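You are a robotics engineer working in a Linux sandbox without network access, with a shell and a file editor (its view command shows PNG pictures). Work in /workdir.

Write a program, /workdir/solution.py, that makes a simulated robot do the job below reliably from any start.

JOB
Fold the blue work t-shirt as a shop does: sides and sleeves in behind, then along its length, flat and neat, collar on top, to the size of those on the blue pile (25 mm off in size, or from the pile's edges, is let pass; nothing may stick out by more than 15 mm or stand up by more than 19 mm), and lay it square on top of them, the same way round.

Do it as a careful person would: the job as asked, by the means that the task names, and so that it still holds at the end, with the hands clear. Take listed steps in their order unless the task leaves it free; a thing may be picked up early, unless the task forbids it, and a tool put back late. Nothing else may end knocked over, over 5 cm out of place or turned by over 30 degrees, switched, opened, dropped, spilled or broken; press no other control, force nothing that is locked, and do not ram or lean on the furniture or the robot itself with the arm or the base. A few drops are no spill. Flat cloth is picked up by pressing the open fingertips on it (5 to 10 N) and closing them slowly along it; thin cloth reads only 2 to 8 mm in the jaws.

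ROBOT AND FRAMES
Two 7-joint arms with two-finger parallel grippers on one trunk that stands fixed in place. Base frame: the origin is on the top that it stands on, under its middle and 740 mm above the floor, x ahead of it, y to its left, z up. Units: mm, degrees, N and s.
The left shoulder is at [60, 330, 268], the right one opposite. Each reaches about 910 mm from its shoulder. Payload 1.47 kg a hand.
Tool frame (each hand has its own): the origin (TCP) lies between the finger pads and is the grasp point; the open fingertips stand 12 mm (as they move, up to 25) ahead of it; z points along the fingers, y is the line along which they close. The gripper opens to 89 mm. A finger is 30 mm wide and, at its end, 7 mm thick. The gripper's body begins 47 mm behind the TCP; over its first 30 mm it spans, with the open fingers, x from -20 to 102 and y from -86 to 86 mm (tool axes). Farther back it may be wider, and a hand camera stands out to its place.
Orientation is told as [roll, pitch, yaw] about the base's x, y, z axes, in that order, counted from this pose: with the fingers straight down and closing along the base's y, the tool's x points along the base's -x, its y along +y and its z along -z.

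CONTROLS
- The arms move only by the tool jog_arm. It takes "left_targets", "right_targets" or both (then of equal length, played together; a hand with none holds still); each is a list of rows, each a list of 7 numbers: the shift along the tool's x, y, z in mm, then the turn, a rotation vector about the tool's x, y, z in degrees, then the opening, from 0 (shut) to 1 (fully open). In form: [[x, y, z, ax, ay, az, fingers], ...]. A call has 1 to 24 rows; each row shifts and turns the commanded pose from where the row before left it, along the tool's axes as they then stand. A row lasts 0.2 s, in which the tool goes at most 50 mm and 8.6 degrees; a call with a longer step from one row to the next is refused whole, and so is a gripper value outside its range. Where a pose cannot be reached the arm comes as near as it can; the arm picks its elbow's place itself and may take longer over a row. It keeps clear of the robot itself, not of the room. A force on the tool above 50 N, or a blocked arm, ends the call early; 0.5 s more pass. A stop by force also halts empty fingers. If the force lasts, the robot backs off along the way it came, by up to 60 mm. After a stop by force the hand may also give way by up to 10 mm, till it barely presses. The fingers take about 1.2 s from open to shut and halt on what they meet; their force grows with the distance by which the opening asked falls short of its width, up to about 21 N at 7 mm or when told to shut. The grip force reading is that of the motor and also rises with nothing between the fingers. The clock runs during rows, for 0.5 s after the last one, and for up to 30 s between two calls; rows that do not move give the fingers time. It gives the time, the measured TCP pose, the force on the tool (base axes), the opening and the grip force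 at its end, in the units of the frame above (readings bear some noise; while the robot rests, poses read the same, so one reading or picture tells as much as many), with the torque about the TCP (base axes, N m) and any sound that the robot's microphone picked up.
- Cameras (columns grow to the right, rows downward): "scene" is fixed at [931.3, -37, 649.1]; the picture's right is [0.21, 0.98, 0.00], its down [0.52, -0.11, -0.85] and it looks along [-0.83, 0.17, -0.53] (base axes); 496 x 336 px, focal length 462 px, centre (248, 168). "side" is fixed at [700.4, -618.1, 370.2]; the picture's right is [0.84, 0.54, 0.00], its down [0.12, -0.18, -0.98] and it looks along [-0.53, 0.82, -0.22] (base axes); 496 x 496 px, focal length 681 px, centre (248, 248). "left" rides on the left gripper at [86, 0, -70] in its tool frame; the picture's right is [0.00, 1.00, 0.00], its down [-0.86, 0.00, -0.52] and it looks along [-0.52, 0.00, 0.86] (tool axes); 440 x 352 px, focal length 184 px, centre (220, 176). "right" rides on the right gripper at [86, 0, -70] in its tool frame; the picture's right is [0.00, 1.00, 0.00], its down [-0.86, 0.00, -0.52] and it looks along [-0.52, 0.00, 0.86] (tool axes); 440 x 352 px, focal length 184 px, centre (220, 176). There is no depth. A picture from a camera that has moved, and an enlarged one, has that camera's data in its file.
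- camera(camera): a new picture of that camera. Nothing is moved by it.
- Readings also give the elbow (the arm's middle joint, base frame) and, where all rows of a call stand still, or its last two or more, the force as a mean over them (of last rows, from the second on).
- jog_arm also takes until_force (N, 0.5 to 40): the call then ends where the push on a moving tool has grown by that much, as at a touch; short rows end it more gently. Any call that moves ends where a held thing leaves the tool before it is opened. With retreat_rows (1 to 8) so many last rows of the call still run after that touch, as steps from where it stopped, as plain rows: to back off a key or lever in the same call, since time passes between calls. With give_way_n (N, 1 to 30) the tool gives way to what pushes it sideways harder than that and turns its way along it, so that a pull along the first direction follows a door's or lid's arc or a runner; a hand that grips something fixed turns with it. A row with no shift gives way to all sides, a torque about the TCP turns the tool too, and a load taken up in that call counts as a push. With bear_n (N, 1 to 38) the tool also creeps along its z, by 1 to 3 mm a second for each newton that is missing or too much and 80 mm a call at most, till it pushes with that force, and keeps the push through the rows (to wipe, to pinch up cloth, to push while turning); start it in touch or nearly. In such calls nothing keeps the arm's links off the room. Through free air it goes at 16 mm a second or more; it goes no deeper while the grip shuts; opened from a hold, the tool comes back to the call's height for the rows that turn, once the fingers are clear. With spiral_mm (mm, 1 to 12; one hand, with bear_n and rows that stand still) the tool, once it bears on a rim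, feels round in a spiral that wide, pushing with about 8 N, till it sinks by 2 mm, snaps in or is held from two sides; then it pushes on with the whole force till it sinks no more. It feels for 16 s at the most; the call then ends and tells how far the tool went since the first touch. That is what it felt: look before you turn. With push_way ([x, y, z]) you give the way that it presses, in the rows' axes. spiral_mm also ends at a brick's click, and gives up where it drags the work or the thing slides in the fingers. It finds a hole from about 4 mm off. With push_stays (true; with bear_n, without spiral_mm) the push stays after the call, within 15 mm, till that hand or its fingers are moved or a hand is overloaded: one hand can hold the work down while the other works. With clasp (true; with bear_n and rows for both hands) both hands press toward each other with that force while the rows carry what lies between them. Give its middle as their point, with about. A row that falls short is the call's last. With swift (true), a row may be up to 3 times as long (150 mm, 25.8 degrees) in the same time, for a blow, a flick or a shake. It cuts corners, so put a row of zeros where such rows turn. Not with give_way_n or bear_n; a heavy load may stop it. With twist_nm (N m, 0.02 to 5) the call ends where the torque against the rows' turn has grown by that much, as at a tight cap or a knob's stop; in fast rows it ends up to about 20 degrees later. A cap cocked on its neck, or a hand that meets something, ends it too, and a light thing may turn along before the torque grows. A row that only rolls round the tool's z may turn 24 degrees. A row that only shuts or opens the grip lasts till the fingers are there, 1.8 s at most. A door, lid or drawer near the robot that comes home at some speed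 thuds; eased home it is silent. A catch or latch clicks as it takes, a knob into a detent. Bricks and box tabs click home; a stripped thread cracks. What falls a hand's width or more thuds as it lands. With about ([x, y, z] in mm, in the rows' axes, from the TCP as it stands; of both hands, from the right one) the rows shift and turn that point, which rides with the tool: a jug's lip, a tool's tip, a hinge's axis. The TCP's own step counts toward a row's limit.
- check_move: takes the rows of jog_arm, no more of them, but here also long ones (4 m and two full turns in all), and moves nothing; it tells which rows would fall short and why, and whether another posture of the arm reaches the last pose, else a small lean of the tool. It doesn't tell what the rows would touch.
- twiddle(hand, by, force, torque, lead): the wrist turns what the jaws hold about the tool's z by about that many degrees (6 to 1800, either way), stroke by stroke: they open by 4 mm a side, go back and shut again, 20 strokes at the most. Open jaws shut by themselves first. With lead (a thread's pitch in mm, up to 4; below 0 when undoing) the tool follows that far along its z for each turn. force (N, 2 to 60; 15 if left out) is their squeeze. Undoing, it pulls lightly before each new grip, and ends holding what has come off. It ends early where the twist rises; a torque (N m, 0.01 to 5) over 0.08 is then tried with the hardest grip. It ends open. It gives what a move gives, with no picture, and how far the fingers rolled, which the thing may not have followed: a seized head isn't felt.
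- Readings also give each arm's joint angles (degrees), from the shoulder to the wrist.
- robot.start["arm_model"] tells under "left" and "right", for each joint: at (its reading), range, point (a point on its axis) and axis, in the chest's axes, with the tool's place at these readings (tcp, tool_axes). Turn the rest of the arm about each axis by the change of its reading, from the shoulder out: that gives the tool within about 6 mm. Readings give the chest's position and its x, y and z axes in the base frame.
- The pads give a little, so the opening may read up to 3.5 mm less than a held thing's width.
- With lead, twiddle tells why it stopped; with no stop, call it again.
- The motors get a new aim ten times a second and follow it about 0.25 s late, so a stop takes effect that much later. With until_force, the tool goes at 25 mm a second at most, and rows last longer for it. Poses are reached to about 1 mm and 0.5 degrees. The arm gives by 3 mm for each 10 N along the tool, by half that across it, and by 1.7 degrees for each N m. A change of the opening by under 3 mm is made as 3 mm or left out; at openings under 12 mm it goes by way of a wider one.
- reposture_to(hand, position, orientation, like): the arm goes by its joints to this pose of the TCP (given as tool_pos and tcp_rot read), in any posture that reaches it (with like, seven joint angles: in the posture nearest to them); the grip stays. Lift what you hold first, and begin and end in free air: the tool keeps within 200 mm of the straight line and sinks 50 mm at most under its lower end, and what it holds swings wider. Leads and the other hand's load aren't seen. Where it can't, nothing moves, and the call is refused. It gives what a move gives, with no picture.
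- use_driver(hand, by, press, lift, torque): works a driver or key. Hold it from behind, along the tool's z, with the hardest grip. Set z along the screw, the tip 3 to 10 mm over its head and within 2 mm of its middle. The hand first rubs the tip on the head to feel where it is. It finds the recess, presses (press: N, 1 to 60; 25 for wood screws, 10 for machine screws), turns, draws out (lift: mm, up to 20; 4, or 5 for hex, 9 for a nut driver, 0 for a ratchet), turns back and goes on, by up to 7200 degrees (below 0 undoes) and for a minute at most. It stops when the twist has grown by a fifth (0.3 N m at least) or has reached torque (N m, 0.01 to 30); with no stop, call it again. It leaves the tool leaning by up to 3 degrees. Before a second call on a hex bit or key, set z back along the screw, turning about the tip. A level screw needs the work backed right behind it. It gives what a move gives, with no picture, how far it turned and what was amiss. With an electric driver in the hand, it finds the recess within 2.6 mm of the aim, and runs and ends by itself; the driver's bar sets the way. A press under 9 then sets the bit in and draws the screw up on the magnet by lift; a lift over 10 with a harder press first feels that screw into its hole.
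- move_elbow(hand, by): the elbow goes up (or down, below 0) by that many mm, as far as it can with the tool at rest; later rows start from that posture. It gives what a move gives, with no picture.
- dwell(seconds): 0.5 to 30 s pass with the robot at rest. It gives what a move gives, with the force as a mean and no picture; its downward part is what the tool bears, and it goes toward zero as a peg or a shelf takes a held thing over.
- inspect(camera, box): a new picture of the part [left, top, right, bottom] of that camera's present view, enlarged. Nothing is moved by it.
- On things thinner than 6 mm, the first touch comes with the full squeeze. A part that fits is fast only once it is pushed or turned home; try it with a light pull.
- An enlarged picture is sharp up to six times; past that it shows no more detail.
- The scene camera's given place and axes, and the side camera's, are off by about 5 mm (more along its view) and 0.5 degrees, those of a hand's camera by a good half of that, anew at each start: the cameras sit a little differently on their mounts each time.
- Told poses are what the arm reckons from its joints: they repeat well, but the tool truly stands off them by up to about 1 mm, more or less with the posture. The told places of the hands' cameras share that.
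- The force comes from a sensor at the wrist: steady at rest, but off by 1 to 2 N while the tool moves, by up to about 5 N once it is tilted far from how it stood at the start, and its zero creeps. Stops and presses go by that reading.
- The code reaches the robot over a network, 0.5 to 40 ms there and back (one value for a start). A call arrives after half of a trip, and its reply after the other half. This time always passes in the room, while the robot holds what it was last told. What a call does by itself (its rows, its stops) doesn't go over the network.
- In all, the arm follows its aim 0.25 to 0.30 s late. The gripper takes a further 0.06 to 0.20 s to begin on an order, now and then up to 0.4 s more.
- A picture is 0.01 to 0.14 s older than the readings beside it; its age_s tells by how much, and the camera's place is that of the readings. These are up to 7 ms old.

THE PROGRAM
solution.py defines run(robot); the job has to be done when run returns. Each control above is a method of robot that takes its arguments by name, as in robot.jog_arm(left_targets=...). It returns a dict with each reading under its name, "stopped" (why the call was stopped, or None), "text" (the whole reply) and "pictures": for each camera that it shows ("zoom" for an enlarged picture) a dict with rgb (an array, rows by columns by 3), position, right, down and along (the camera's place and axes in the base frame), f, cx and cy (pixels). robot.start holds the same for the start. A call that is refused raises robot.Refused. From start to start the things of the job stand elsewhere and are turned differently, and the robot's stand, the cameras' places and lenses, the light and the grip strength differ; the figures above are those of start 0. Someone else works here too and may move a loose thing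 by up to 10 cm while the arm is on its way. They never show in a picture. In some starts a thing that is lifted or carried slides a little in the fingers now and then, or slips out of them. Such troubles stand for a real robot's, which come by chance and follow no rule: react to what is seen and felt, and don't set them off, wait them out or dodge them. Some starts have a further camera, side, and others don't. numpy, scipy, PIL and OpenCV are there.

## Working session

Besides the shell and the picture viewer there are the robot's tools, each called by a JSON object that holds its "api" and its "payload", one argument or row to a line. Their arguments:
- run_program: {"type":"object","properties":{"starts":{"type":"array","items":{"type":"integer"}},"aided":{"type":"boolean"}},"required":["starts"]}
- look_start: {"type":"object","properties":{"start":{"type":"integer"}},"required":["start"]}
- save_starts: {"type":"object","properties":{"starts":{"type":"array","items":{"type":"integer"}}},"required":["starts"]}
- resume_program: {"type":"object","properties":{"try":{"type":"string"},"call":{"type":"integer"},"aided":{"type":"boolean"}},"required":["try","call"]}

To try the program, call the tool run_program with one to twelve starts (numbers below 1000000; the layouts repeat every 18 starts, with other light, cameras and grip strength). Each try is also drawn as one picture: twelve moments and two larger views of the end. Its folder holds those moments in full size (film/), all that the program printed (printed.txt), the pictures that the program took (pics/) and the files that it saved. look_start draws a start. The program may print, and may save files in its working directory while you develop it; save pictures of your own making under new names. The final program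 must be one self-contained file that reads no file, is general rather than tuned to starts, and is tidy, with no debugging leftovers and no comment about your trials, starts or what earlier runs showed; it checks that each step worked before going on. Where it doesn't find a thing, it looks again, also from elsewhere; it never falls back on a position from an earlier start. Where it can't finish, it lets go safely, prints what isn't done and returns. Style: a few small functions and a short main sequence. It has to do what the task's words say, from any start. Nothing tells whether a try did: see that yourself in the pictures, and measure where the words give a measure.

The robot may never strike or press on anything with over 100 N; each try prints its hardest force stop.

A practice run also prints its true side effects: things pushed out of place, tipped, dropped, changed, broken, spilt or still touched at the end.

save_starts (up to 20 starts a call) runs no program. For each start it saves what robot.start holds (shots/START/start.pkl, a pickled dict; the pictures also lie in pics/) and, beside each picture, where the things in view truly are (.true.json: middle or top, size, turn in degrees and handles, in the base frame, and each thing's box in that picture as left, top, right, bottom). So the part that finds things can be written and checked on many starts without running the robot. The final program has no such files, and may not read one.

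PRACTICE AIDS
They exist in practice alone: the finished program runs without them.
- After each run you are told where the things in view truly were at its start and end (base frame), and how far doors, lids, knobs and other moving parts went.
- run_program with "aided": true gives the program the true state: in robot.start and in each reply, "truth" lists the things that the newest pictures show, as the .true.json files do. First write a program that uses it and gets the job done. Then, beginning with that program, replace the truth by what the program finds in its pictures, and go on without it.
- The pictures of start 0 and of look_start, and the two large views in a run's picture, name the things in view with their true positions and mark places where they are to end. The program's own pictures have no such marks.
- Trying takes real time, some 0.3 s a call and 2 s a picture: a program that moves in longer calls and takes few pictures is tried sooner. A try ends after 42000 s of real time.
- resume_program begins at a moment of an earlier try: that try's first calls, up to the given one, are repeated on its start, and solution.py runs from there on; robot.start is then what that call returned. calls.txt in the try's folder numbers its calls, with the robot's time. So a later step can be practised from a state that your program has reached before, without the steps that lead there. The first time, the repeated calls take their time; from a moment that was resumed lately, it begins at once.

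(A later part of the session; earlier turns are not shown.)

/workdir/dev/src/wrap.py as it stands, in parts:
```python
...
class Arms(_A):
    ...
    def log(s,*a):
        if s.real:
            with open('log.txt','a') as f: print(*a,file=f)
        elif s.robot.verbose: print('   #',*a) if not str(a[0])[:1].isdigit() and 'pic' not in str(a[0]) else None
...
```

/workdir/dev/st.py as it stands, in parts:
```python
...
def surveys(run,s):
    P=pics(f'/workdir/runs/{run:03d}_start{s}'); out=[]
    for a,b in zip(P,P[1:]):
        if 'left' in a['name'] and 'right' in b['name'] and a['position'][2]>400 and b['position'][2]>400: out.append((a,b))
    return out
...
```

```bash
cd /workdir/dev; cat st.py; cat v.py | head -40; ls ../runs/020_start189/pics | head -80; cut -c1-250 ../runs/020_start189/log.txt | sed -n 18,200p
```

```text
"""st.py run k starts... : k-th survey (0 heap, 1 after A, ...) of each start"""
from v import *
def surveys(run,s):
    P=pics(f'/workdir/runs/{run:03d}_start{s}'); out=[]
    for a,b in zip(P,P[1:]):
        if 'left' in a['name'] and 'right' in b['name'] and a['position'][2]>400 and b['position'][2]>400: out.append((a,b))
    return out
def topv(pair,u=(-200,760),v=(-400,220),res=1.5,z=6):
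    U,V=np.meshgrid(np.arange(u[0],u[1],res),np.arange(v[1],v[0],-res)); P=np.stack([(U-V)*S2,(U+V)*S2,np.full(U.shape,z)],-1)
    ims=[]
    for p in pair:
        uv=np.nan_to_num(project(p,P),nan=-99).astype(np.float32)-.5
        ims.append(cv2.remap(p['rgb'][:208],uv[...,0],uv[...,1],cv2.INTER_CUBIC))
    im=np.where(U[...,None]>310,ims[0],ims[1])
    return grid_uv(np.ascontiguousarray(im),u,v,res,200)
if __name__=='__main__':
    run,k=int(sys.argv[1]),int(sys.argv[2]); S=list(map(int,sys.argv[3:])) or sorted(int(r.split('start')[-1]) for r in glob.glob(f'/workdir/runs/{run:03d}_*'))
    ims=[]
    for s in S:
        sv=surveys(run,s); ims.append(topv(sv[k]) if k<len(sv) else np.zeros((10,10,3),np.uint8))
    sheet(ims,3,640,names=list(map(str,S)),asp=620/960,gain=1.25)
import sys,glob,json,os; sys.path.insert(0,'/workdir/dev')
from lib import *
def runs(): return sorted(glob.glob('/workdir/runs/*'),key=lambda s:int(s.split('/')[-1].split('_')[0]))
def last(): return runs()[-1]
def rd(n): return [r for r in runs() if int(r.split('/')[-1].split('_')[0])==int(n)][0]
def load(f):
    d={k:(np.array(v) if isinstance(v,list) else v) for k,v in json.load(open(f[:-4]+'.json')).items()}
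    d['rgb']=np.array(Image.open(f).convert('RGB')); d['name']=os.path.basename(f)[:-4]; return d
def pics(run,first=1):
    return [load(f) for f in sorted(glob.glob(run+'/pics/*.png')) if int(os.path.basename(f)[:3])>=first]
def sheet(ims,n=3,w=520,out='/workdir/dev/o.png',gain=1.25,names=None,asp=0.8):
    h=int(w*asp); T=[]
    for i,im in enumerate(ims):
        s=min(w/im.shape[1],h/im.shape[0]); t=np.zeros((h,w,3),np.uint8)
        r=cv2.resize(im,(int(im.shape[1]*s),int(im.shape[0]*s)),interpolation=cv2.INTER_AREA if s<1 else cv2.INTER_CUBIC); t[:r.shape[0],:r.shape[1]]=np.clip(r*float(gain),0,255)
        cv2.putText(t,names[i] if names else str(i),(4,16),0,0.5,(255,255,0),1); T.append(t)
    while len(T)%n: T.append(np.zeros_like(T[0]))
    Image.fromarray(np.vstack([np.hstack(T[i:i+n]) for i in range(0,len(T),n)])).save(out)
if __name__=='__main__':
    n=int(sys.argv[1]) if len(sys.argv)>1 else 3; w=int(sys.argv[2]) if len(sys.argv)>2 else 440
    p=pics(rd(sys.argv[3]) if len(sys.argv)>3 else last())
    sheet([q['rgb'] for q in p],n,w,names=[q['name'] for q in p])
def finger_mask(shape,opening=0.3):
    m=np.ones(shape[:2],np.uint8)
    m[312:]=0
    return m
def comp(ps,u=(-180,760),v=(-420,200),res=2,z=2):
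    U,V=np.meshgrid(np.arange(u[0],u[1],res),np.arange(v[1],v[0],-res)); P=np.stack([(U-V)*S2,(U+V)*S2,np.full(U.shape,z)],-1)
    out=np.zeros(U.shape+(3,),np.uint8); best=np.full(U.shape,-1e9)
    for p in ps:
        uv=np.nan_to_num(project(p,P),nan=-99).astype(np.float32)-.5
        im=cv2.remap(p['rgb'],uv[...,0],uv[...,1],cv2.INTER_CUBIC); f=im.astype(float)
        ok=(uv[...,0]>0)&(uv[...,0]<p['rgb'].shape[1]-1)&(uv[...,1]>0)&(uv[...,1]<p['rgb'].shape[0]*.88)
        blue=(f[...,2]-f[...,0])/(f.sum(-1)+30)>.1
        sc=np.where(ok,-np.linalg.norm(P-p['position'],axis=-1)-600*((uv[...,1]>200)&(np.abs(uv[...,0]-220)<150)&~blue),-1e8)
        k=sc>best; out[k]=im[k]; best[k]=sc[k]
    return out
def stage(run,S,pick,n=3,w=600,u=(-180,760),v=(-420,200),z=2,gain=1.2):
    ims=[]
    for s in S:
000_left.json
000_left.png
000_right.json
000_right.png
000_scene.json
000_scene.png
000_side.json
000_side.png
002_left.json
002_left.png
004_left.json
004_left.png
007_right.json
007_right.png
011_left.json
011_left.png
028_left.json
028_left.png
031_right.json
031_right.png
035_right.json
035_right.png
036_left.json
036_left.png
041_scene.json
041_scene.png
042_side.json
042_side.png
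044_scene.json
044_scene.png
045_side.json
045_side.png
050_left.json
050_left.png
052_right.json
052_right.png
056_right.json
056_right.png
057_left.json
057_left.png
062_scene.json
062_scene.png
063_side.json
063_side.png
065_scene.json
065_scene.png
066_side.json
066_side.png
071_left.json
071_left.png
073_right.json
073_right.png
077_left.json
077_left.png
078_right.json
078_right.png
083_scene.json
083_scene.png
084_side.json
084_side.png
086_scene.json
086_scene.png
087_side.json
087_side.png
094_zoom.json
094_zoom.png
096_zoom.json
096_zoom.png
098_zoom.json
098_zoom.png
101_zoom.json
101_zoom.png
103_left.json
103_left.png
110_left.json
110_left.png
113_left.json
113_left.png
115_right.json
115_right.png
16 spread t42.0 r936 |l [449, -449, 430] F[-0.2, -0.1, -0.9] w3.6 q[30, 11, -4, 81, 14, 56, -4] |r [24, -449, 426] F[-0.1, -0.1, -0.3] w3.9 q[7, -49, 17, 127, -20, 89, -7]  
17 spread t43.5 r969 |l [559, -448, 430] F[-1.8, -0.3, -1.0] w3.6 q[-5, 24, 30, 66, 4, 62, -3] |r [25, -448, 426] F[1.8, 0.1, -0.4] w3.9 q[7, -49, 17, 127, -20, 89, -7]  
18 spread t47.9 r1082 |l [411, 95, 13] F[-1.4, -1.6, 1.8] w3.6 q[-21, -24, 2, 176, 13, 44, 2] |r [-88, -68, 13] F[1.8, -0.1, 0.2] w3.9 q[68, -23, 44, 170, 40, 38, 30]  
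19 spread t49.1 r1113 |l [412, 94, 12] F[-0.1, -0.1, 0.1] w26.8 q[-20, -24, 3, 175, 13, 44, 2] |r [-89, -68, 13] F[0.2, -0.1, -0.1] w26.8 q[68, -23, 44, 170, 40, 38, 30]  
20 spread t50.3 r1138 |l [442, 85, 106] F[-0.3, -0.4, 0.1] w26.8 q[-23, -35, 2, 163, 9, 67, 5] |r [-64, -77, 108] F[-0.1, -0.1, -0.3] w27.3 q[65, -43, 32, 164, 30, 64, 28]  
21 find_shirt t52.9 r1191 |l [553, 104, 315] F[0.0, 0.0, -0.2] w26.8 q[-52, -47, -2, 144, 30, 81, -87] |r [-64, -77, 108] F[-0.3, 0.1, -0.2] w27.3 q[65, -42, 32, 164, 30, 64, 28]  
   pic 22 left [[-91, -40, 2], [-33, -387, -145], [467, -395, -217], [414, 105, 2], [586, -233, 2]] top 30.0
23 find_shirt t56.7 r1268 |l [553, 104, 314] F[-0.1, -0.1, -0.4] w26.8 q[-52, -47, -2, 144, 30, 81, -87] |r [204, -320, 314] F[0.1, 0.4, -0.3] w27.3 q[24, -4, -2, 105, 25, 96, -125]  
   pic 24 right [[-91, -40, 2], [-33, -387, -145], [467, -395, -217], [414, 105, 2], [586, -233, 2]] top 30.0
25 turn_over t60.6 r1327 |l [553, 104, 314] F[0.1, -0.1, -0.2] w26.8 q[-52, -47, -2, 144, 30, 81, -87] |r [-64, -148, 120] F[0.3, 0.3, -0.2] w26.8 q[83, -51, 0, 170, 6, 70, 30]  
26 turn_over t64.1 r1372 |l [540, -95, 120] F[0.1, 0.1, 0.0] w26.8 q[-23, -9, 25, 141, 6, 48, 48] |r [-64, -148, 120] F[0.2, 0.4, 0.1] w26.8 q[83, -51, 0, 169, 6, 70, 30]  
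   pic 27 right [[-91, -40, 2], [-33, -387, -145], [467, -395, -217], [414, 105, 2], [586, -233, 2]] top 30.0 pile[801, -135, 29]/5 pile[792, -132, 9]/3
   pic 28 left [[-91, -40, 2], [-33, -387, -145], [467, -395, -217], [414, 105, 2], [586, -233, 2]] top 30.0 pile[801, -135, 29]/5 pile[792, -132, 9]/3
29 turn_over t65.6 r1392 |l [541, -96, 8] F[0.0, 0.3, 0.1] w35.6 q[-22, 9, 24, 145, -8, 27, 58] |r [-64, -149, 7] F[0.0, 0.1, 0.0] w35.9 q[84, -26, 1, 179, 10, 37, 26]  
30 turn_over t72.8 r1529 |l [542, -97, 2] F[-0.8, -0.8, 6.4] w3.1 q[-22, 10, 23, 145, -9, 26, 59] |r [-64, -148, 4] F[-1.0, 0.3, 8.8] w3.9 q[84, -26, 1, 179, 11, 35, 26]  
31 turn_over t77.4 r1603 |l [540, 113, 498] F[-1.0, 0.0, -0.8] w3.1 q[-33, -17, 8, 83, -6, 124, 30] |r [-71, -25, 467] F[0.5, 0.6, -0.6] w3.9 q[73, -37, 0, 113, 36, 108, 45]  
   pic 32 scene [[-91, 13, 384], [-62, -45, 105], [465, 44, 11], [460, 112, 290], [576, 112, 367]] top 510.0
   pic 33 side [[-91, 13, 384], [-62, -46, 105], [466, 45, 11], [460, 113, 290], [576, 112, 367]] top 510.0
34 turn_over t81.7 r1679 |l [559, -364, 8] F[-0.1, 0.0, 1.9] w3.6 q[3, 53, 23, 74, -19, 66, 76] |r [-54, -393, 5] F[0.1, 0.6, 0.2] w3.9 q[53, -30, -71, 168, -29, 48, -33]  
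   pic 35 scene [[-76, -301, 8], [-74, -70, 2], [448, 58, 1], [467, -162, 9], [588, -240, 2]] top 29.0 pile[792, -132, 9]/3 pile[801, -135, 29]/5
   pic 36 side [[-76, -301, 8], [-74, -70, 2], [448, 58, 1], [467, -162, 9], [588, -240, 2]] top 29.0 pile[792, -132, 9]/3 pile[801, -135, 29]/5
37 turn_over t83.2 r1706 |l [559, -364, 7] F[-0.1, -0.1, 0.1] w26.5 q[2, 53, 23, 74, -19, 66, 76] |r [-54, -393, 5] F[0.0, 0.3, 0.1] w26.8 q[53, -30, -71, 168, -29, 48, -34]  
38 turn_over t85.2 r1724 |l [561, -367, 101] F[0.0, 0.0, 0.2] w26.5 q[3, 47, 24, 68, -16, 77, 74] |r [-50, -406, 98] F[0.1, 0.4, -0.2] w26.8 q[44, -47, -53, 161, -25, 73, -29]  
39 find_shirt t89.1 r1726 |l [554, 105, 314] F[0.3, -0.1, 0.1] w26.5 q[-52, -47, -2, 143, 29, 81, -87] |r [-50, -406, 98] F[0.1, 0.1, 0.0] w26.8 q[44, -47, -53, 161, -25, 73, -29]  
   pic 40 left [[-76, -299, 8], [-74, -70, 2], [448, 57, 1], [467, -162, 9], [589, -238, 2]] top 29.0
41 find_shirt t91.8 r1728 |l [554, 105, 314] F[0.1, -0.1, 0.0] w26.5 q[-52, -47, -2, 143, 29, 81, -87] |r [205, -319, 314] F[0.2, 0.5, -0.1] w26.8 q[23, -4, -2, 105, 25, 96, -125]  
   pic 42 right [[-76, -299, 8], [-74, -70, 2], [448, 57, 1], [467, -162, 9], [589, -238, 2]] top 29.0
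43 fold_other_side t95.9 r1731 |l [554, 104, 314] F[0.1, -0.3, 0.0] w26.5 q[-52, -47, -2, 143, 29, 81, -87] |r [-71, -88, 120] F[0.2, 0.4, -0.2] w26.8 q[86, -51, 0, 172, 18, 61, 39]  
44 fold_other_side t99.5 r1734 |l [453, 60, 121] F[0.1, -0.1, 0.1] w26.5 q[-19, -45, 9, 167, 9, 62, 16] |r [-71, -88, 120] F[-0.1, 0.2, 0.0] w26.8 q[86, -51, 0, 172, 18, 61, 39]  
   pic 45 right [[-76, -299, 8], [-74, -70, 2], [448, 57, 1], [467, -162, 9], [589, -238, 2]] top 29.0 pile[801, -135, 29]/5 pile[792, -132, 9]/3
   pic 46 left [[-76, -299, 8], [-74, -70, 2], [448, 57, 1], [467, -162, 9], [589, -238, 2]] top 29.0
47 fold_other_side t101.8 r1741 |l [453, 60, 7] F[-0.1, 0.1, 0.0] w30.4 q[-18, -21, 12, 175, 12, 29, 15] |r [-72, -87, 8] F[-1.1, -0.1, 5.7] w32.8 q[70, -25, 31, 177, 56, 34, 11]  
48 fold_other_side t103.2 r1772 |l [452, 53, 3] F[-0.3, -1.0, 7.3] w3.1 q[-18, -18, 13, 175, 12, 28, 16] |r [-71, -81, 6] F[-0.1, -0.3, 0.7] w2.3 q[70, -23, 32, 176, 56, 32, 12]  
49 fold_other_side t104.8 r1806 |l [451, 61, 137] F[-0.1, -0.4, -0.1] w3.1 q[-19, -48, 9, 165, 8, 66, 17] |r [-72, -88, 125] F[0.4, 0.4, -0.1] w2.3 q[65, -55, 21, 170, 36, 70, 24]  
   pic 50 scene [[-73, -258, 9], [-66, -79, 99], [442, 57, 123], [467, -112, 10], [590, -185, 2]] top 146.0
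   pic 51 side [[-73, -258, 9], [-66, -79, 99], [442, 57, 123], [467, -112, 10], [590, -185, 2]] top 147.0
52 fold_other_side t107.5 r1862 |l [464, -183, 15] F[0.3, 0.6, 0.6] w3.1 q[-7, 33, 32, 110, -22, 71, 100] |r [-70, -117, 15] F[-0.2, 0.2, 0.3] w2.3 q[62, -16, 16, 170, 37, 47, -13]  
   pic 53 scene [[-73, -258, 8], [-68, -93, 23], [453, -169, 11], [466, -115, 5], [590, -187, 2]] top 38.0
   pic 54 side [[-73, -258, 8], [-68, -93, 23], [453, -169, 10], [466, -115, 5], [590, -187, 2]] top 38.0
55 fold_other_side t109.0 r1898 |l [464, -183, 15] F[0.1, 0.6, 1.9] w40.0 q[-7, 33, 32, 110, -22, 70, 100] |r [-70, -117, 15] F[0.1, 0.1, 0.3] w40.3 q[62, -16, 16, 170, 37, 47, -13]  
56 fold_other_side t110.2 r1920 |l [468, -197, 106] F[0.3, -0.1, 0.0] w40.0 q[-8, 26, 35, 103, -18, 83, 96] |r [-56, -124, 106] F[0.3, 0.4, -0.3] w40.3 q[57, -34, 12, 164, 28, 71, -6]  
57 find_shirt t114.6 r1924 |l [554, 104, 315] F[0.3, -0.1, -0.1] w40.0 q[-52, -47, -2, 143, 30, 81, -87] |r [-56, -124, 105] F[0.1, 0.2, -0.4] w40.3 q[57, -34, 12, 164, 28, 71, -6]  
   pic 58 left [[-73, -258, 8], [-64, -87, 27], [450, -165, 14], [467, -120, 7], [592, -193, 2]] top 44.0
59 find_shirt t117.8 r1927 |l [554, 104, 315] F[0.2, -0.2, -0.2] w40.0 q[-52, -47, -2, 143, 30, 81, -87] |r [204, -320, 315] F[-0.1, 0.4, 0.1] w40.3 q[23, -4, -2, 105, 25, 96, -125]  
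   pic 60 right [[-73, -258, 8], [-64, -87, 27], [450, -165, 14], [467, -120, 7], [592, -193, 2]] top 44.0
61 fold_length t120.2 r1929 |l [560, -70, 120] F[0.1, -0.0, 0.3] w40.0 q[-3, -9, 1, 141, 0, 48, -6] |r [204, -320, 314] F[0.0, 0.3, -0.3] w40.3 q[23, -4, -2, 105, 25, 96, -125]  
62 fold_length t122.3 r1930 |l [560, -70, 120] F[0.1, -0.0, 0.2] w40.0 q[-3, -9, 1, 141, 0, 48, -6] |r [569, -302, 120] F[0.1, 0.5, 0.0] w40.3 q[38, 52, 0, 59, 22, 54, -70]  
   pic 63 left [[-73, -258, 8], [-64, -87, 27], [450, -165, 14], [467, -120, 7], [592, -193, 2]] top 44.0 pile[801, -135, 29]/5 pile[792, -132, 9]/3
   pic 64 right [[-73, -258, 8], [-64, -87, 27], [450, -165, 14], [467, -120, 7], [592, -193, 2]] top 44.0 pile[801, -135, 29]/5 pile[792, -132, 9]/3
65 fold_length t124.6 r1952 |l [560, -70, 7] F[0.1, -0.1, 0.7] w35.1 q[-3, 7, 1, 147, 0, 26, -5] |r [570, -303, 10] F[0.1, 0.6, 3.8] w34.3 q[38, 61, 2, 62, 23, 42, -74]  
66 fold_length t126.5 r1995 |l [555, -79, 4] F[-0.8, -1.1, 6.9] w4.4 q[-2, 8, 1, 146, 0, 25, -3] |r [565, -297, 9] F[-0.1, 0.4, 7.0] w4.7 q[38, 59, 2, 65, 23, 41, -74]  
67 fold_length t129.1 r2057 |l [622, -71, 286] F[0.1, -0.4, -0.3] w3.9 q[-5, -9, -3, 113, 0, 76, -10] |r [630, -295, 284] F[-0.1, 0.6, 0.0] w3.9 q[37, 43, 6, 62, 23, 36, -72]  
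   pic 68 scene [[170, -228, 8], [180, -56, 28], [561, -165, 152], [598, -114, 198], [664, -183, 253]] top 307.0 pile[801, -135, 29]/5 pile[792, -132, 9]/3
   pic 69 side [[170, -228, 8], [180, -56, 28], [562, -163, 150], [598, -114, 198], [664, -183, 253]] top 307.0 pile[801, -135, 29]/5 pile[792, -132, 9]/3
70 fold_length t133.1 r2140 |l [149, -90, 19] F[0.1, -0.0, 1.9] w3.9 q[18, -2, 49, 153, 9, 39, 56] |r [158, -313, 19] F[-0.3, 0.4, 2.8] w3.9 q[37, -2, 0, 156, 18, 22, -77]  
   pic 71 scene [[158, -225, 8], [168, -59, 8], [231, -159, 5], [285, -245, 16], [177, -197, 37]] top 60.0
   pic 72 side [[158, -225, 8], [168, -60, 8], [231, -159, 5], [285, -245, 16], [177, -197, 34]] top 59.0
73 fold_length t134.8 r2180 |l [149, -90, 18] F[-0.2, -0.2, 0.5] w43.9 q[18, -2, 49, 153, 9, 38, 57] |r [158, -313, 17] F[-0.2, 0.2, 0.0] w43.9 q[37, -2, 0, 156, 18, 22, -77]  
74 fold_length t135.9 r2198 |l [150, -96, 113] F[0.1, -0.1, 0.4] w43.9 q[22, -20, 43, 146, 20, 60, 48] |r [155, -317, 113] F[0.0, 0.1, -0.2] w43.9 q[34, -19, 0, 153, 10, 42, -70]  
75  t138.8 r2212 |l [559, -1, 300] F[0.1, -0.1, 0.1] w43.9 q[-10, -26, -1, 126, 0, 80, -16] |r [155, -317, 112] F[-0.1, 0.3, -0.3] w43.9 q[34, -18, 0, 153, 10, 42, -70]  
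76 stereo t140.4 r2213 |l [559, -1, 300] F[0.1, 0.1, 0.0] w43.9 q[-10, -26, -1, 126, 0, 80, -16] |r [175, -283, 175] F[0.2, -0.1, -0.1] w43.9 q[42, -41, 0, 169, 17, 22, -27]  
77 stereo t141.8 r2214 |l [559, -1, 300] F[0.0, 0.0, 0.2] w43.9 q[-10, -26, -1, 126, 0, 80, -16] |r [176, -283, 174] F[0.4, 0.1, 0.1] w88.4 q[42, -40, 0, 169, 17, 22, -27]  
   pic 78 right [[160, -223, 8], [173, -60, 6], [233, -159, 5], [286, -245, 16], [158, -191, 15]] top 69.0 pile[801, -135, 29]/5 pile[792, -132, 9]/3
79 stereo t143.8 r2216 |l [559, -1, 300] F[0.1, -0.1, 0.1] w43.9 q[-10, -26, -1, 126, 0, 80, -16] |r [168, -145, 174] F[0.3, -0.0, -0.2] w88.4 q[47, -38, 26, 166, 20, 20, 0]  
   pic 80 right [[160, -223, 8], [173, -60, 6], [233, -159, 5], [286, -245, 16], [158, -191, 15]] top 69.0 pile[801, -135, 29]/5 pile[792, -132, 9]/3
81 stereo t145.9 r2217 |l [559, -1, 300] F[0.1, -0.1, 0.0] w43.9 q[-10, -26, -1, 126, 0, 80, -16] |r [287, -137, 175] F[-0.1, -0.1, 0.1] w88.4 q[30, -12, 33, 146, 7, 13, 3]  
   pic 82 right [[160, -223, 8], [173, -60, 6], [233, -159, 5], [286, -245, 16], [158, -191, 15]] top 69.0 pile[801, -135, 29]/5 pile[792, -132, 9]/3
83 stereo t148.0 r2219 |l [559, -1, 300] F[0.1, 0.1, 0.0] w43.9 q[-10, -26, -1, 126, 0, 80, -16] |r [295, -277, 174] F[0.1, 0.1, -0.1] w88.4 q[37, -12, 8, 147, 26, 15, -32]  
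   pic 84 right [[160, -223, 8], [173, -60, 6], [233, -159, 5], [286, -245, 16], [158, -191, 15]] top 69.0 pile[801, -135, 29]/5 pile[792, -132, 9]/3
85 find_pile t150.1 r2221 |l [764, 83, 374] F[-0.0, -0.1, -0.1] w43.9 q[-44, -5, -3, 101, 30, 78, -82] |r [295, -277, 174] F[0.1, 0.2, -0.1] w88.4 q[37, -12, 8, 147, 26, 15, -32]  
   pic 86 left [[160, -223, 8], [173, -60, 6], [233, -159, 5], [286, -245, 16], [158, -191, 15]] top 69.0 pile[801, -135, 29]/5
PILE [ 802.9 -130.3] 5.1 274 358
87 push_pile t154.1 r2224 |l [984, -114, 120] F[0.3, 0.1, 0.2] w43.9 q[-19, 57, 0, 50, -11, 58, 35] |r [295, -277, 174] F[0.0, 0.1, -0.2] w88.4 q[37, -12, 8, 147, 26, 15, -32]  
88 push_pile t156.5 r2225 |l [984, -114, -3] F[0.2, 0.1, 0.2] w88.9 q[-19, 66, -1, 53, -11, 46, 37] |r [295, -277, 174] F[0.3, -0.0, 0.0] w88.4 q[37, -12, 8, 147, 26, 15, -32]  
89 push_pile t159.3 r2229 |l [874, -125, -4] F[0.8, -0.0, 0.7] w88.9 q[-11, 46, -5, 92, -14, 29, 48] |r [295, -277, 174] F[0.1, 0.2, 0.2] w88.4 q[37, -12, 8, 147, 26, 15, -32]  
90 push_pile t160.7 r2230 |l [899, -121, 130] F[-0.1, 0.3, -0.1] w88.9 q[-14, 37, -2, 83, -13, 46, 42] |r [295, -277, 174] F[0.0, 0.1, -0.3] w88.4 q[37, -12, 8, 147, 26, 15, -32]  
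PUSH [-85.  -8.]
91 find_pile t164.1 r2232 |l [763, 84, 375] F[0.1, -0.3, -0.2] w88.9 q[-42, -5, -5, 101, 31, 78, -82] |r [295, -277, 174] F[0.2, 0.2, 0.0] w88.4 q[37, -12, 8, 147, 26, 15, -32]  
   pic 92 left [[160, -223, 8], [173, -60, 6], [233, -159, 5], [286, -245, 16], [158, -191, 15]] top 69.0 pile[706, -145, 29]/5
PILE [ 707.5 -139.8] 5.1 274 358
93 find_shirt t165.8 r2234 |l [554, 104, 314] F[0.1, -0.3, 0.0] w88.9 q[-52, -47, -2, 144, 30, 81, -87] |r [295, -277, 174] F[0.1, 0.2, -0.1] w88.4 q[37, -12, 8, 147, 26, 15, -32]  
   pic 94 left [[160, -223, 8], [173, -60, 6], [233, -159, 5], [286, -245, 16], [158, -191, 15]] top 69.0 pile[706, -145, 29]/5
95 find_shirt t168.4 r2236 |l [554, 103, 315] F[0.1, -0.4, 0.0] w88.9 q[-51, -47, -2, 143, 30, 81, -87] |r [204, -320, 314] F[-0.3, 0.4, -0.3] w88.4 q[26, -4, -5, 105, 25, 96, -125]  
   pic 96 right [[160, -223, 8], [173, -60, 6], [233, -159, 5], [286, -245, 16], [158, -191, 15]] top 69.0 pile[706, -145, 29]/5
97 lay_on_pile t171.5 r2238 |l [189, -52, 121] F[-0.0, -0.1, 0.2] w88.9 q[60, -31, 2, 158, 6, 59, 28] |r [204, -319, 314] F[-0.2, 0.4, -0.3] w88.4 q[26, -4, -5, 105, 25, 96, -125]  
98 lay_on_pile t173.2 r2240 |l [189, -52, 121] F[-0.1, -0.1, 0.2] w88.9 q[60, -31, 2, 158, 6, 59, 28] |r [190, -315, 120] F[-0.1, 0.4, 0.2] w88.4 q[27, -9, 1, 143, 27, 50, -110]  
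   pic 99 left [[160, -223, 8], [173, -60, 6], [233, -159, 5], [286, -245, 16], [158, -191, 15]] top 69.0
   pic 100 right [[160, -223, 8], [173, -60, 6], [233, -159, 5], [286, -245, 16], [158, -191, 15]] top 69.0
101 lay_on_pile t175.0 r2247 |l [189, -52, 22] F[0.1, -0.1, 0.2] w71.2 q[60, -13, 2, 165, 9, 36, 25] |r [190, -317, 22] F[-0.3, 0.3, -0.2] w71.5 q[28, 6, 2, 145, 37, 34, -121]  
102 lay_on_pile t177.8 r2309 |l [179, -54, 10] F[-1.6, 0.3, 11.6] w6.8 q[61, -10, 4, 165, 10, 32, 26] |r [187, -310, 12] F[-1.1, 0.1, 13.2] w9.9 q[28, 7, 4, 146, 40, 32, -124]  
103 lay_on_pile t184.1 r2436 |l [787, -246, 323] F[0.0, 0.1, -0.4] w5.7 q[19, 28, -30, 70, 6, 68, -106] |r [546, -337, 322] F[0.4, 0.2, -1.0] w8.1 q[43, 29, -6, 70, 10, 52, -16]  
104 lay_on_pile t185.6 r2478 |l [853, -296, 303] F[-0.2, -0.1, -0.6] w5.7 q[11, 35, -23, 66, 12, 52, -125] |r [591, -319, 303] F[0.6, 0.3, -0.6] w8.1 q[52, 36, -15, 66, 8, 43, 3]  
   pic 105 scene [[665, -292, 270], [852, -299, 280], [758, -317, 191], [672, -332, 210], [703, -283, 290]] top 335.0
   pic 106 side [[665, -292, 270], [852, -299, 280], [758, -315, 192], [672, -332, 210], [703, -283, 291]] top 335.0
107 lay_on_pile t189.1 r2577 |l [828, -33, 58] F[-0.4, -0.1, 2.4] w5.7 q[0, 33, -25, 101, 16, 45, -147] |r [572, -55, 60] F[-0.6, -0.6, 3.3] w8.1 q[72, 60, -15, 61, 3, 36, 30]  
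   pic 108 scene [[631, -48, 41], [824, -42, 40], [743, -141, 44], [656, -140, 53], [683, -16, 62]] top 95.0
   pic 109 side [[631, -48, 41], [824, -42, 40], [743, -141, 44], [656, -140, 53], [683, -16, 62]] top 95.0
110 lay_on_pile t192.2 r2644 |l [828, -32, 47] F[0.1, -0.0, 0.7] w71.2 q[-1, 34, -24, 102, 16, 44, -147] |r [576, -56, 46] F[-0.2, 0.5, 0.6] w71.2 q[71, 62, -14, 58, 3, 37, 30]  
111 lay_on_pile t193.8 r2671 |l [828, -32, 46] F[0.2, 0.1, 0.8] w71.2 q[-1, 34, -24, 102, 16, 44, -147] |r [576, -56, 46] F[-0.3, 0.7, 0.8] w71.2 q[71, 62, -14, 58, 3, 37, 30]  
112 lay_on_pile t195.0 r2688 |l [825, -33, 141] F[0.1, -0.2, -0.2] w71.2 q[0, 25, -26, 98, 10, 55, -144] |r [560, -55, 136] F[-0.1, 0.4, -1.0] w71.2 q[72, 51, -15, 62, 2, 44, 30]  
113 lay_on_pile t197.4 r2692 |l [824, -33, 141] F[0.0, 0.0, 0.0] w71.2 q[0, 25, -26, 98, 11, 56, -144] |r [250, -300, 220] F[-0.4, 0.0, 0.2] w71.2 q[58, -6, -15, 121, -2, 65, -2]  
114 check t199.6 r2694 |l [687, 43, 374] F[-0.0, -0.3, 0.2] w71.2 q[-39, -20, -2, 116, 30, 75, -77] |r [250, -300, 220] F[-0.1, 0.2, -0.2] w71.2 q[58, -6, -15, 121, -2, 65, -2]  
   pic 115 left [[631, -48, 41], [823, -45, 41], [742, -141, 44], [657, -141, 53], [692, 4, 41]] top 93.0 pile[706, -145, 29]/5
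116 push_pile t202.3 r2697 |l [527, -158, 120] F[0.4, 0.1, 0.1] w71.2 q[14, -5, 1, 139, -21, 41, -99] |r [250, -300, 220] F[-0.1, 0.2, -0.2] w71.2 q[58, -6, -15, 121, -2, 65, -2]  
117 push_pile t203.9 r2698 |l [527, -158, -3] F[0.1, 0.3, 0.3] w88.9 q[14, 14, -2, 142, -36, 22, -83] |r [250, -300, 220] F[0.1, -0.1, -0.1] w71.2 q[58, -6, -15, 121, -2, 65, -2]  
118 push_pile t206.8 r2729 |l [652, -147, -1] F[-2.7, -0.6, 4.8] w90.0 q[1, 22, -2, 129, -31, 21, -102] |r [250, -300, 220] F[-0.1, 0.1, 0.1] w71.2 q[58, -6, -15, 121, -2, 65, -2]  
119 push_pile t209.0 r2738 |l [627, -149, 128] F[0.4, 0.2, 0.0] w88.9 q[1, 3, 3, 129, -19, 41, -111] |r [250, -300, 220] F[-0.1, 0.3, -0.1] w71.2 q[58, -6, -15, 121, -2, 65, -2]  
PUSH [95. 10.]
120 stereo t211.5 r2739 |l [682, -38, 213] F[0.4, -0.2, -0.1] w88.9 q[-16, -20, 0, 148, 16, 22, -25] |r [250, -300, 220] F[0.1, 0.2, -0.2] w71.2 q[58, -6, -15, 121, -2, 65, -2]  
121 stereo t212.3 r2740 |l [682, -37, 213] F[0.4, -0.0, -0.2] w88.9 q[-16, -20, 0, 148, 16, 22, -25] |r [250, -300, 220] F[0.1, 0.3, 0.1] w71.2 q[58, -6, -15, 121, -2, 65, -2]  
   pic 122 left [[725, -37, 41], [917, -32, 41], [839, -129, 44], [752, -130, 53], [785, 16, 41]] top 93.0 pile[801, -132, 29]/6
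123 stereo t214.4 r2741 |l [820, -26, 214] F[0.5, 0.1, -0.2] w88.9 q[-16, 3, -9, 123, 25, 26, -40] |r [250, -300, 219] F[-0.1, 0.1, 0.0] w71.2 q[58, -6, -15, 121, -2, 65, -2]  
   pic 124 left [[725, -37, 41], [917, -32, 41], [839, -129, 44], [752, -130, 53], [785, 16, 41]] top 93.0 pile[801, -132, 29]/6
125 stereo t215.6 r2742 |l [833, -145, 213] F[0.7, 0.3, -0.6] w88.9 q[-8, 14, -7, 110, 15, 26, -21] |r [250, -300, 220] F[-0.3, 0.3, -0.2] w71.2 q[58, -6, -15, 121, -2, 65, -2]  
   pic 126 left [[725, -37, 41], [917, -32, 41], [839, -129, 44], [752, -130, 53], [785, 16, 41]] top 93.0 pile[801, -132, 29]/6 pile[795, -129, 9]/3
127 stereo t217.7 r2744 |l [693, -157, 213] F[0.5, 0.1, 0.0] w88.9 q[0, -5, -5, 135, -2, 20, 1] |r [250, -300, 220] F[0.1, 0.1, 0.0] w71.2 q[58, -6, -15, 121, -2, 65, -2]  
   pic 128 left [[725, -37, 41], [917, -32, 41], [839, -129, 44], [752, -130, 53], [785, 16, 41]] top 93.0 pile[801, -132, 29]/6 pile[795, -129, 9]/3
```

```bash
cd /workdir/dev; python3 st.py 20 2; cp o.png o1.png; python3 - <<'E'
from st import *
S=[180,182,183,187,189,190,191]
ims=[];N=[]
for s in S:
    sv=surveys(20,s); print(s,len(sv))
E
```

```text
180 6
182 5
183 5
187 6
189 5
190 5
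191 6
```

View /workdir/dev/o1.png

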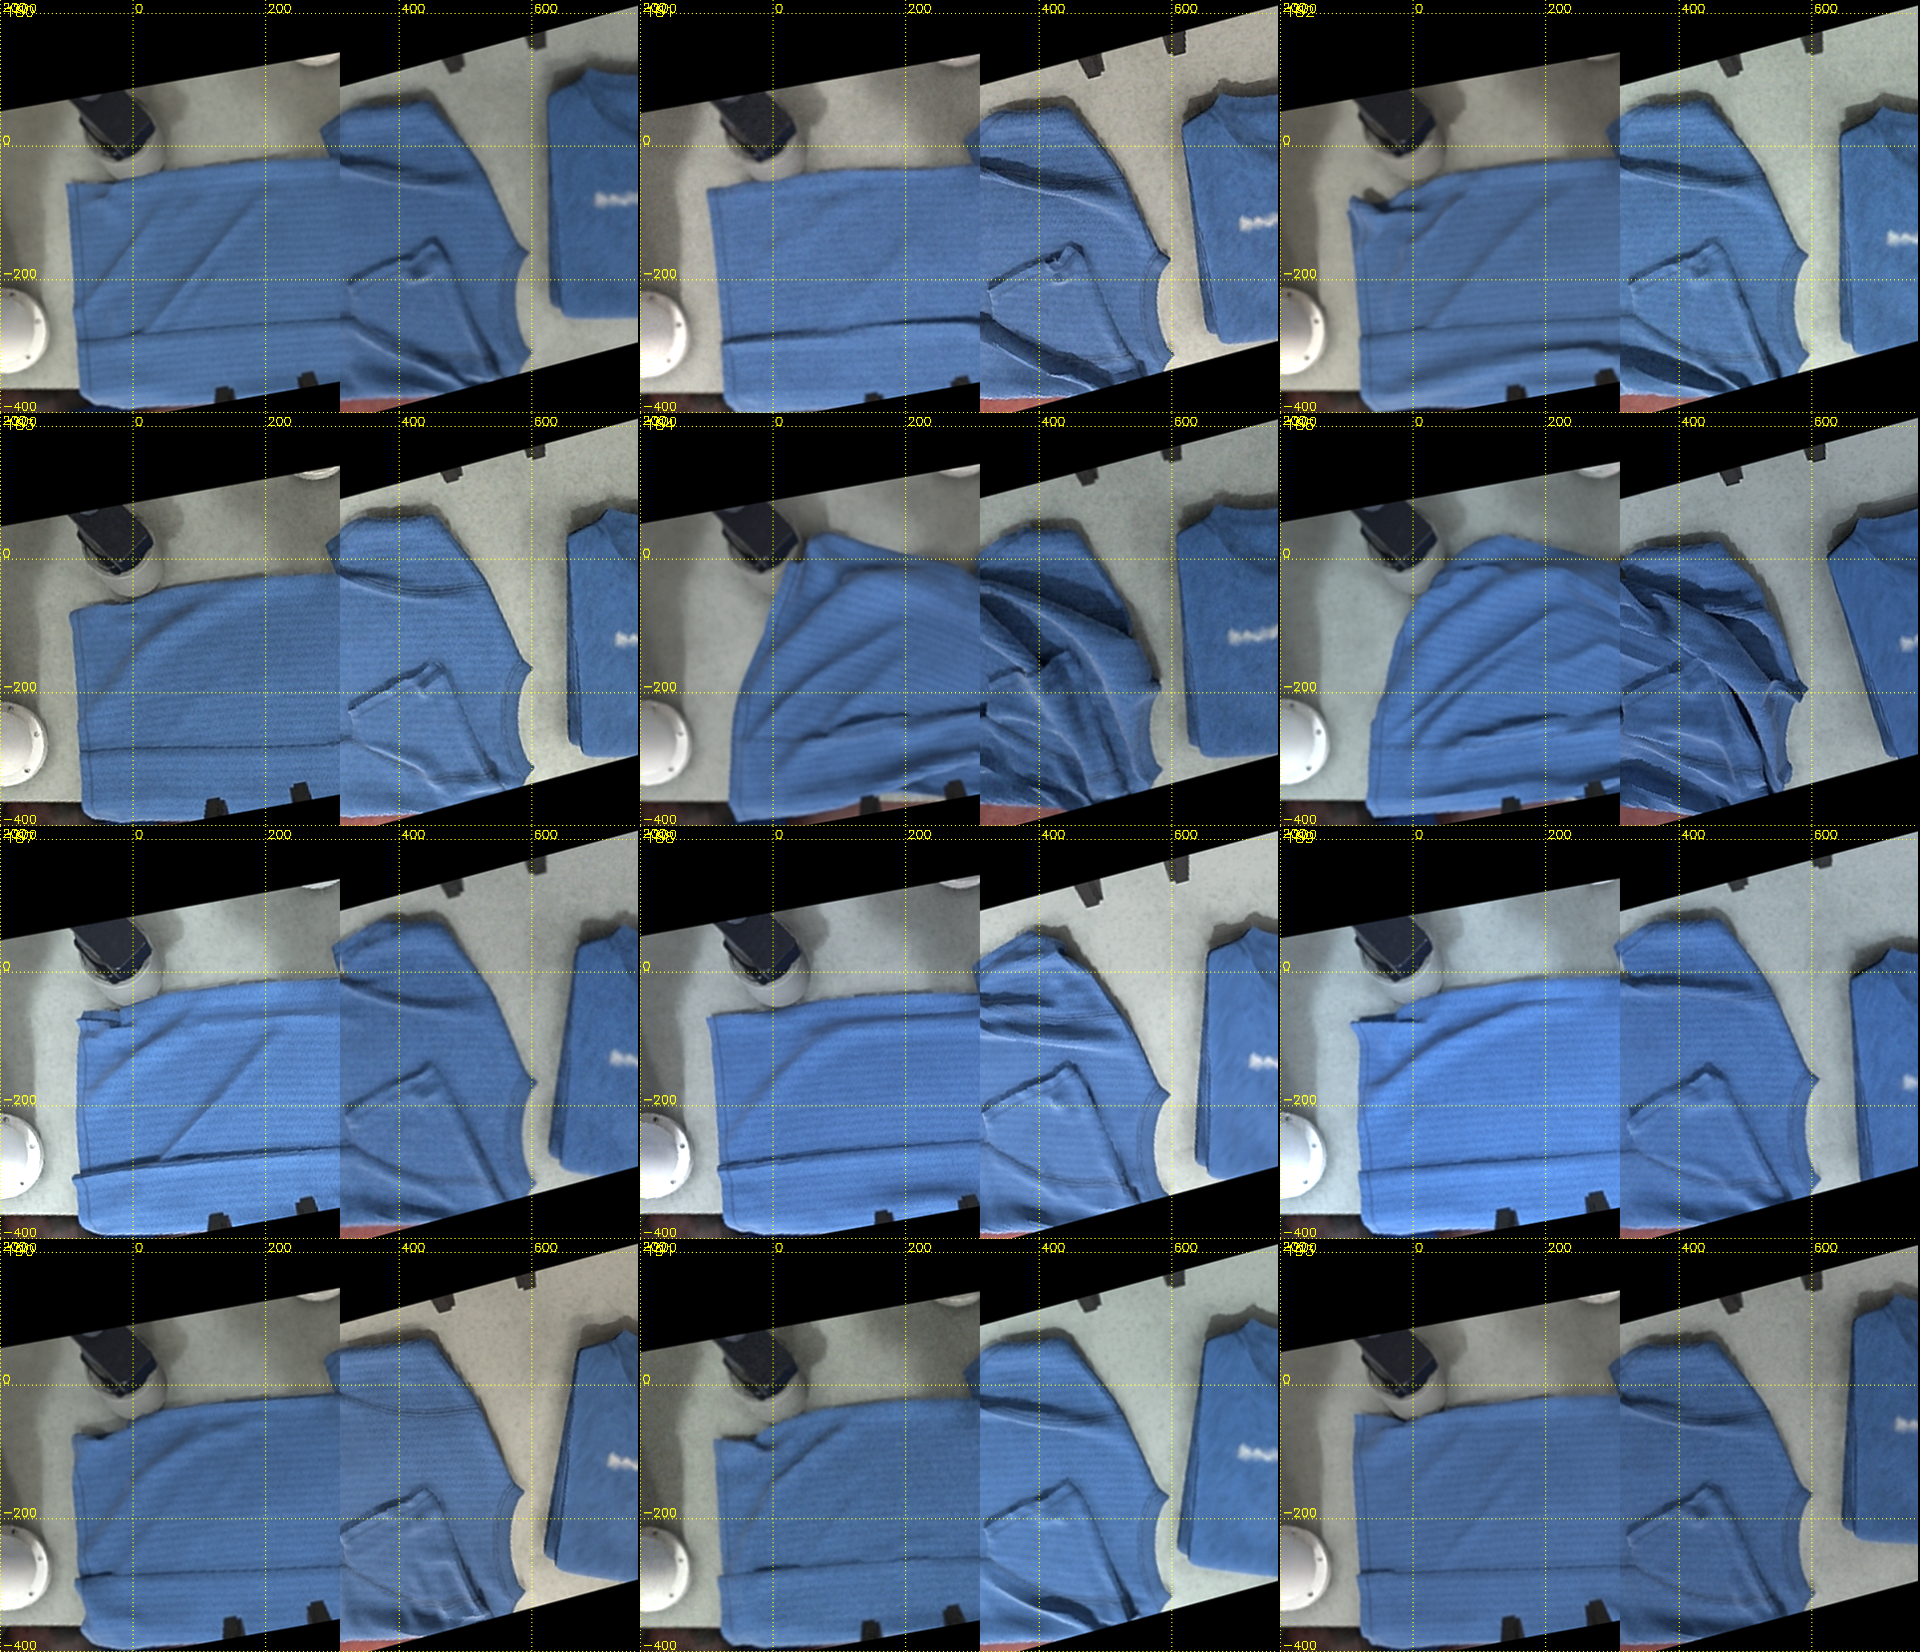

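```bash
cd /workdir/dev; cat > lc.py <<'E'
"""lc.py run tag [starts]: compact log of a stage"""
import sys,glob,re
run,tag=int(sys.argv[1]),sys.argv[2]; S=sys.argv[3:] or sorted(r.split('start')[-1] for r in glob.glob(f'/workdir/runs/{run:03d}_*'))
for s in S:
    print('--',s); on=False; last=None
    for l in open(f'/workdir/runs/{run:03d}_start{s}/log.txt'):
        m=re.match(r'(\d+) (\w*) t',l)
        if m:
            on=any(m.group(2).startswith(t) for t in tag.split(','))
            if on:
                x=re.findall(r'\|. (\[.*?\]) F(\[.*?\]) w([\d.]+) q\[.*?\]',l); rest=l[l.rfind(']')+1:].strip()
                if 'pinch' in sys.argv[0] or True:
                    print(m.group(1),*[f"{a.replace(' ','')} Fz{eval(b)[2]} w{c}" for a,b,c in x],rest[:90])
        elif on and 'pic' in l:
            t=re.search(r'\[\[.*\]\] top [\d.]+',l); t=t.group(0).replace(' ','') if t else None
            if t and t!=last and 'side' not in l: print('    ',t)
            last=t
        elif on: print('  ',l.strip()[:100])
E
python3 lc.py 20 fold_other 180 181 188 193 184 | cut -c1-150; python3 st.py 20 3 182 183 187 189 190 191; cp o.png o1.png
```

```text
-- 180
49 [554,104,313] Fz-0.8 w26.4 [-80,-77,120] Fz-0.6 w26.9 
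50 [435,47,119] Fz0.4 w26.4 [-80,-77,120] Fz-0.7 w26.9 
     [[-80,-289,8],[-96,-64,2],[431,39,1],[466,-163,9],[573,-239,2]]top23.0
53 [435,48,7] Fz0.5 w32.5 [-79,-77,8] Fz3.1 w30.8 
54 [434,41,3] Fz5.3 w4.1 [-79,-72,6] Fz-0.5 w0.0 
   TROUBLE fold_other_side the side was not caught
62 [553,104,313] Fz-1.0 w26.4 [-75,-65,120] Fz-1.1 w26.9 
63 [495,-45,120] Fz0.3 w26.4 [-75,-65,120] Fz-1.0 w26.9 
     [[-81,-277,7],[-91,-53,2],[441,-42,13],[465,-163,9],[573,-239,2]]top39.0
66 [495,-44,7] Fz0.3 w32.5 [-73,-65,8] Fz2.9 w32.0 
67 [495,-50,3] Fz6.9 w2.7 [-73,-63,6] Fz4.9 w3.2 
68 [494,-43,138] Fz-0.1 w2.7 [-74,-66,124] Fz-1.4 w3.2 
     [[-81,-229,10],[-83,-61,112],[472,-33,75],[467,-119,43],[576,-182,12]]top165.0
71 [498,-74,13] Fz1.2 w2.7 [-71,-139,14] Fz1.9 w3.2 
     [[-81,-229,7],[-85,-133,10],[474,-25,20],[467,-108,10],[576,-180,2]]top45.0
74 [498,-74,14] Fz1.8 w39.6 [-71,-139,14] Fz0.6 w40.0 
75 [501,-89,105] Fz0.5 w39.6 [-57,-145,105] Fz-1.1 w40.5 
94 [561,0,300] Fz-0.1 w44.4 [173,-317,113] Fz-0.9 w44.4 
-- 181
43 [554,104,314] Fz0.0 w26.8 [-78,-83,119] Fz-0.2 w26.8 
44 [433,38,120] Fz-0.1 w26.8 [-78,-83,120] Fz-0.1 w26.8 
     [[-74,-297,8],[-96,-81,2],[429,37,1],[466,-163,10],[578,-243,2]]top27.0
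47 [433,38,7] Fz-0.1 w32.8 [-77,-82,9] Fz3.7 w32.8 
48 [433,30,3] Fz7.2 w3.3 [-78,-77,7] Fz-0.3 w0.0 
   TROUBLE fold_other_side the side was not caught
56 [554,104,314] Fz-0.2 w26.8 [-73,-71,120] Fz0.0 w26.8 
57 [511,-77,120] Fz0.0 w26.8 [-73,-71,120] Fz0.0 w26.8 
     [[-77,-284,8],[-91,-69,2],[416,-84,21],[465,-163,11],[578,-243,2]]top46.0
60 [513,-77,8] Fz0.2 w31.9 [-73,-71,8] Fz3.4 w31.9 
61 [513,-81,4] Fz6.7 w4.0 [-73,-69,6] Fz0.2 w0.0 
   TROUBLE fold_other_side the side was not caught
-- 188
43 [554,103,315] Fz-0.3 w26.8 [-79,-83,120] Fz-0.1 w26.8 
44 [416,31,120] Fz0.1 w26.8 [-79,-83,120] Fz-0.1 w26.8 
     [[-85,-290,8],[-96,-93,2],[429,41,1],[464,-153,8],[573,-256,2]]top32.0
47 [416,32,7] Fz-0.2 w28.8 [-78,-83,8] Fz3.5 w30.8 
48 [415,24,3] Fz6.9 w4.0 [-78,-78,6] Fz0.1 w1.2 
   TROUBLE fold_other_side the side was not caught
56 [553,104,314] Fz0.0 w26.8 [-74,-72,120] Fz-0.1 w26.4 
57 [496,-79,119] Fz-0.3 w26.8 [-74,-71,120] Fz0.0 w26.4 
     [[-86,-276,7],[-91,-80,2],[429,-74,32],[464,-153,8],[573,-256,2]]top55.0
60 [497,-78,7] Fz0.0 w31.6 [-73,-71,8] Fz3.4 w30.4 
61 [497,-82,2] Fz7.2 w3.1 [-73,-67,5] Fz7.0 w0.4 
   TROUBLE fold_other_side the side was not caught
-- 193
43 [554,104,314] Fz0.2 w26.5 [-70,-64,120] Fz0.4 w26.9 
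44 [445,45,120] Fz0.0 w26.5 [-70,-64,120] Fz0.3 w26.9 
     [[-81,-286,16],[-86,-52,2],[439,37,1],[463,-166,7],[579,-243,2]]top29.0
47 [445,45,7] Fz0.4 w32.4 [-70,-64,8] Fz5.8 w32.0 
48 [443,38,3] Fz5.6 w3.1 [-70,-59,7] Fz1.0 w1.2 
   TROUBLE fold_other_side the side was not caught
56 [554,104,314] Fz-0.1 w26.5 [-69,-60,121] Fz0.2 w26.1 
57 [516,-64,119] Fz0.0 w26.5 [-69,-60,121] Fz0.2 w26.1 
     [[-81,-277,15],[-86,-48,2],[439,-66,17],[462,-165,8],[579,-241,2]]top40.0
60 [516,-64,7] Fz0.5 w30.4 [-67,-60,8] Fz5.9 w30.8 
61 [516,-68,3] Fz5.7 w4.3 [-68,-58,6] Fz2.7 w1.2 
   TROUBLE fold_other_side the side was not caught
-- 184
49 [554,104,314] Fz-0.4 w26.8 [37,-21,119] Fz-0.1 w26.4 
50 [444,23,120] Fz0.3 w26.8 [37,-21,120] Fz0.1 w26.4 
     [[-56,-269,11],[4,-69,2],[441,31,1],[460,-154,8],[566,-241,4]]top51.0
53 [444,23,80] Fz0.5 w30.0 [37,-21,99] Fz0.1 w30.4 right joints allow a t
54 [443,19,77] Fz0.5 w0.0 [37,-17,96] Fz0.0 w0.0 
   TROUBLE fold_other_side the side was not caught
61 [553,104,314] Fz-0.4 w26.8 [37,-22,120] Fz0.0 w26.8 
62 [441,24,120] Fz0.2 w26.8 [37,-21,120] Fz-0.1 w26.8 
65 [441,25,80] Fz0.4 w30.0 [37,-21,99] Fz0.1 w30.0 right joints allow a t
66 [440,21,77] Fz0.3 w0.0 [37,-16,96] Fz0.1 w0.0 
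   TROUBLE fold_other_side the side was not caught
```

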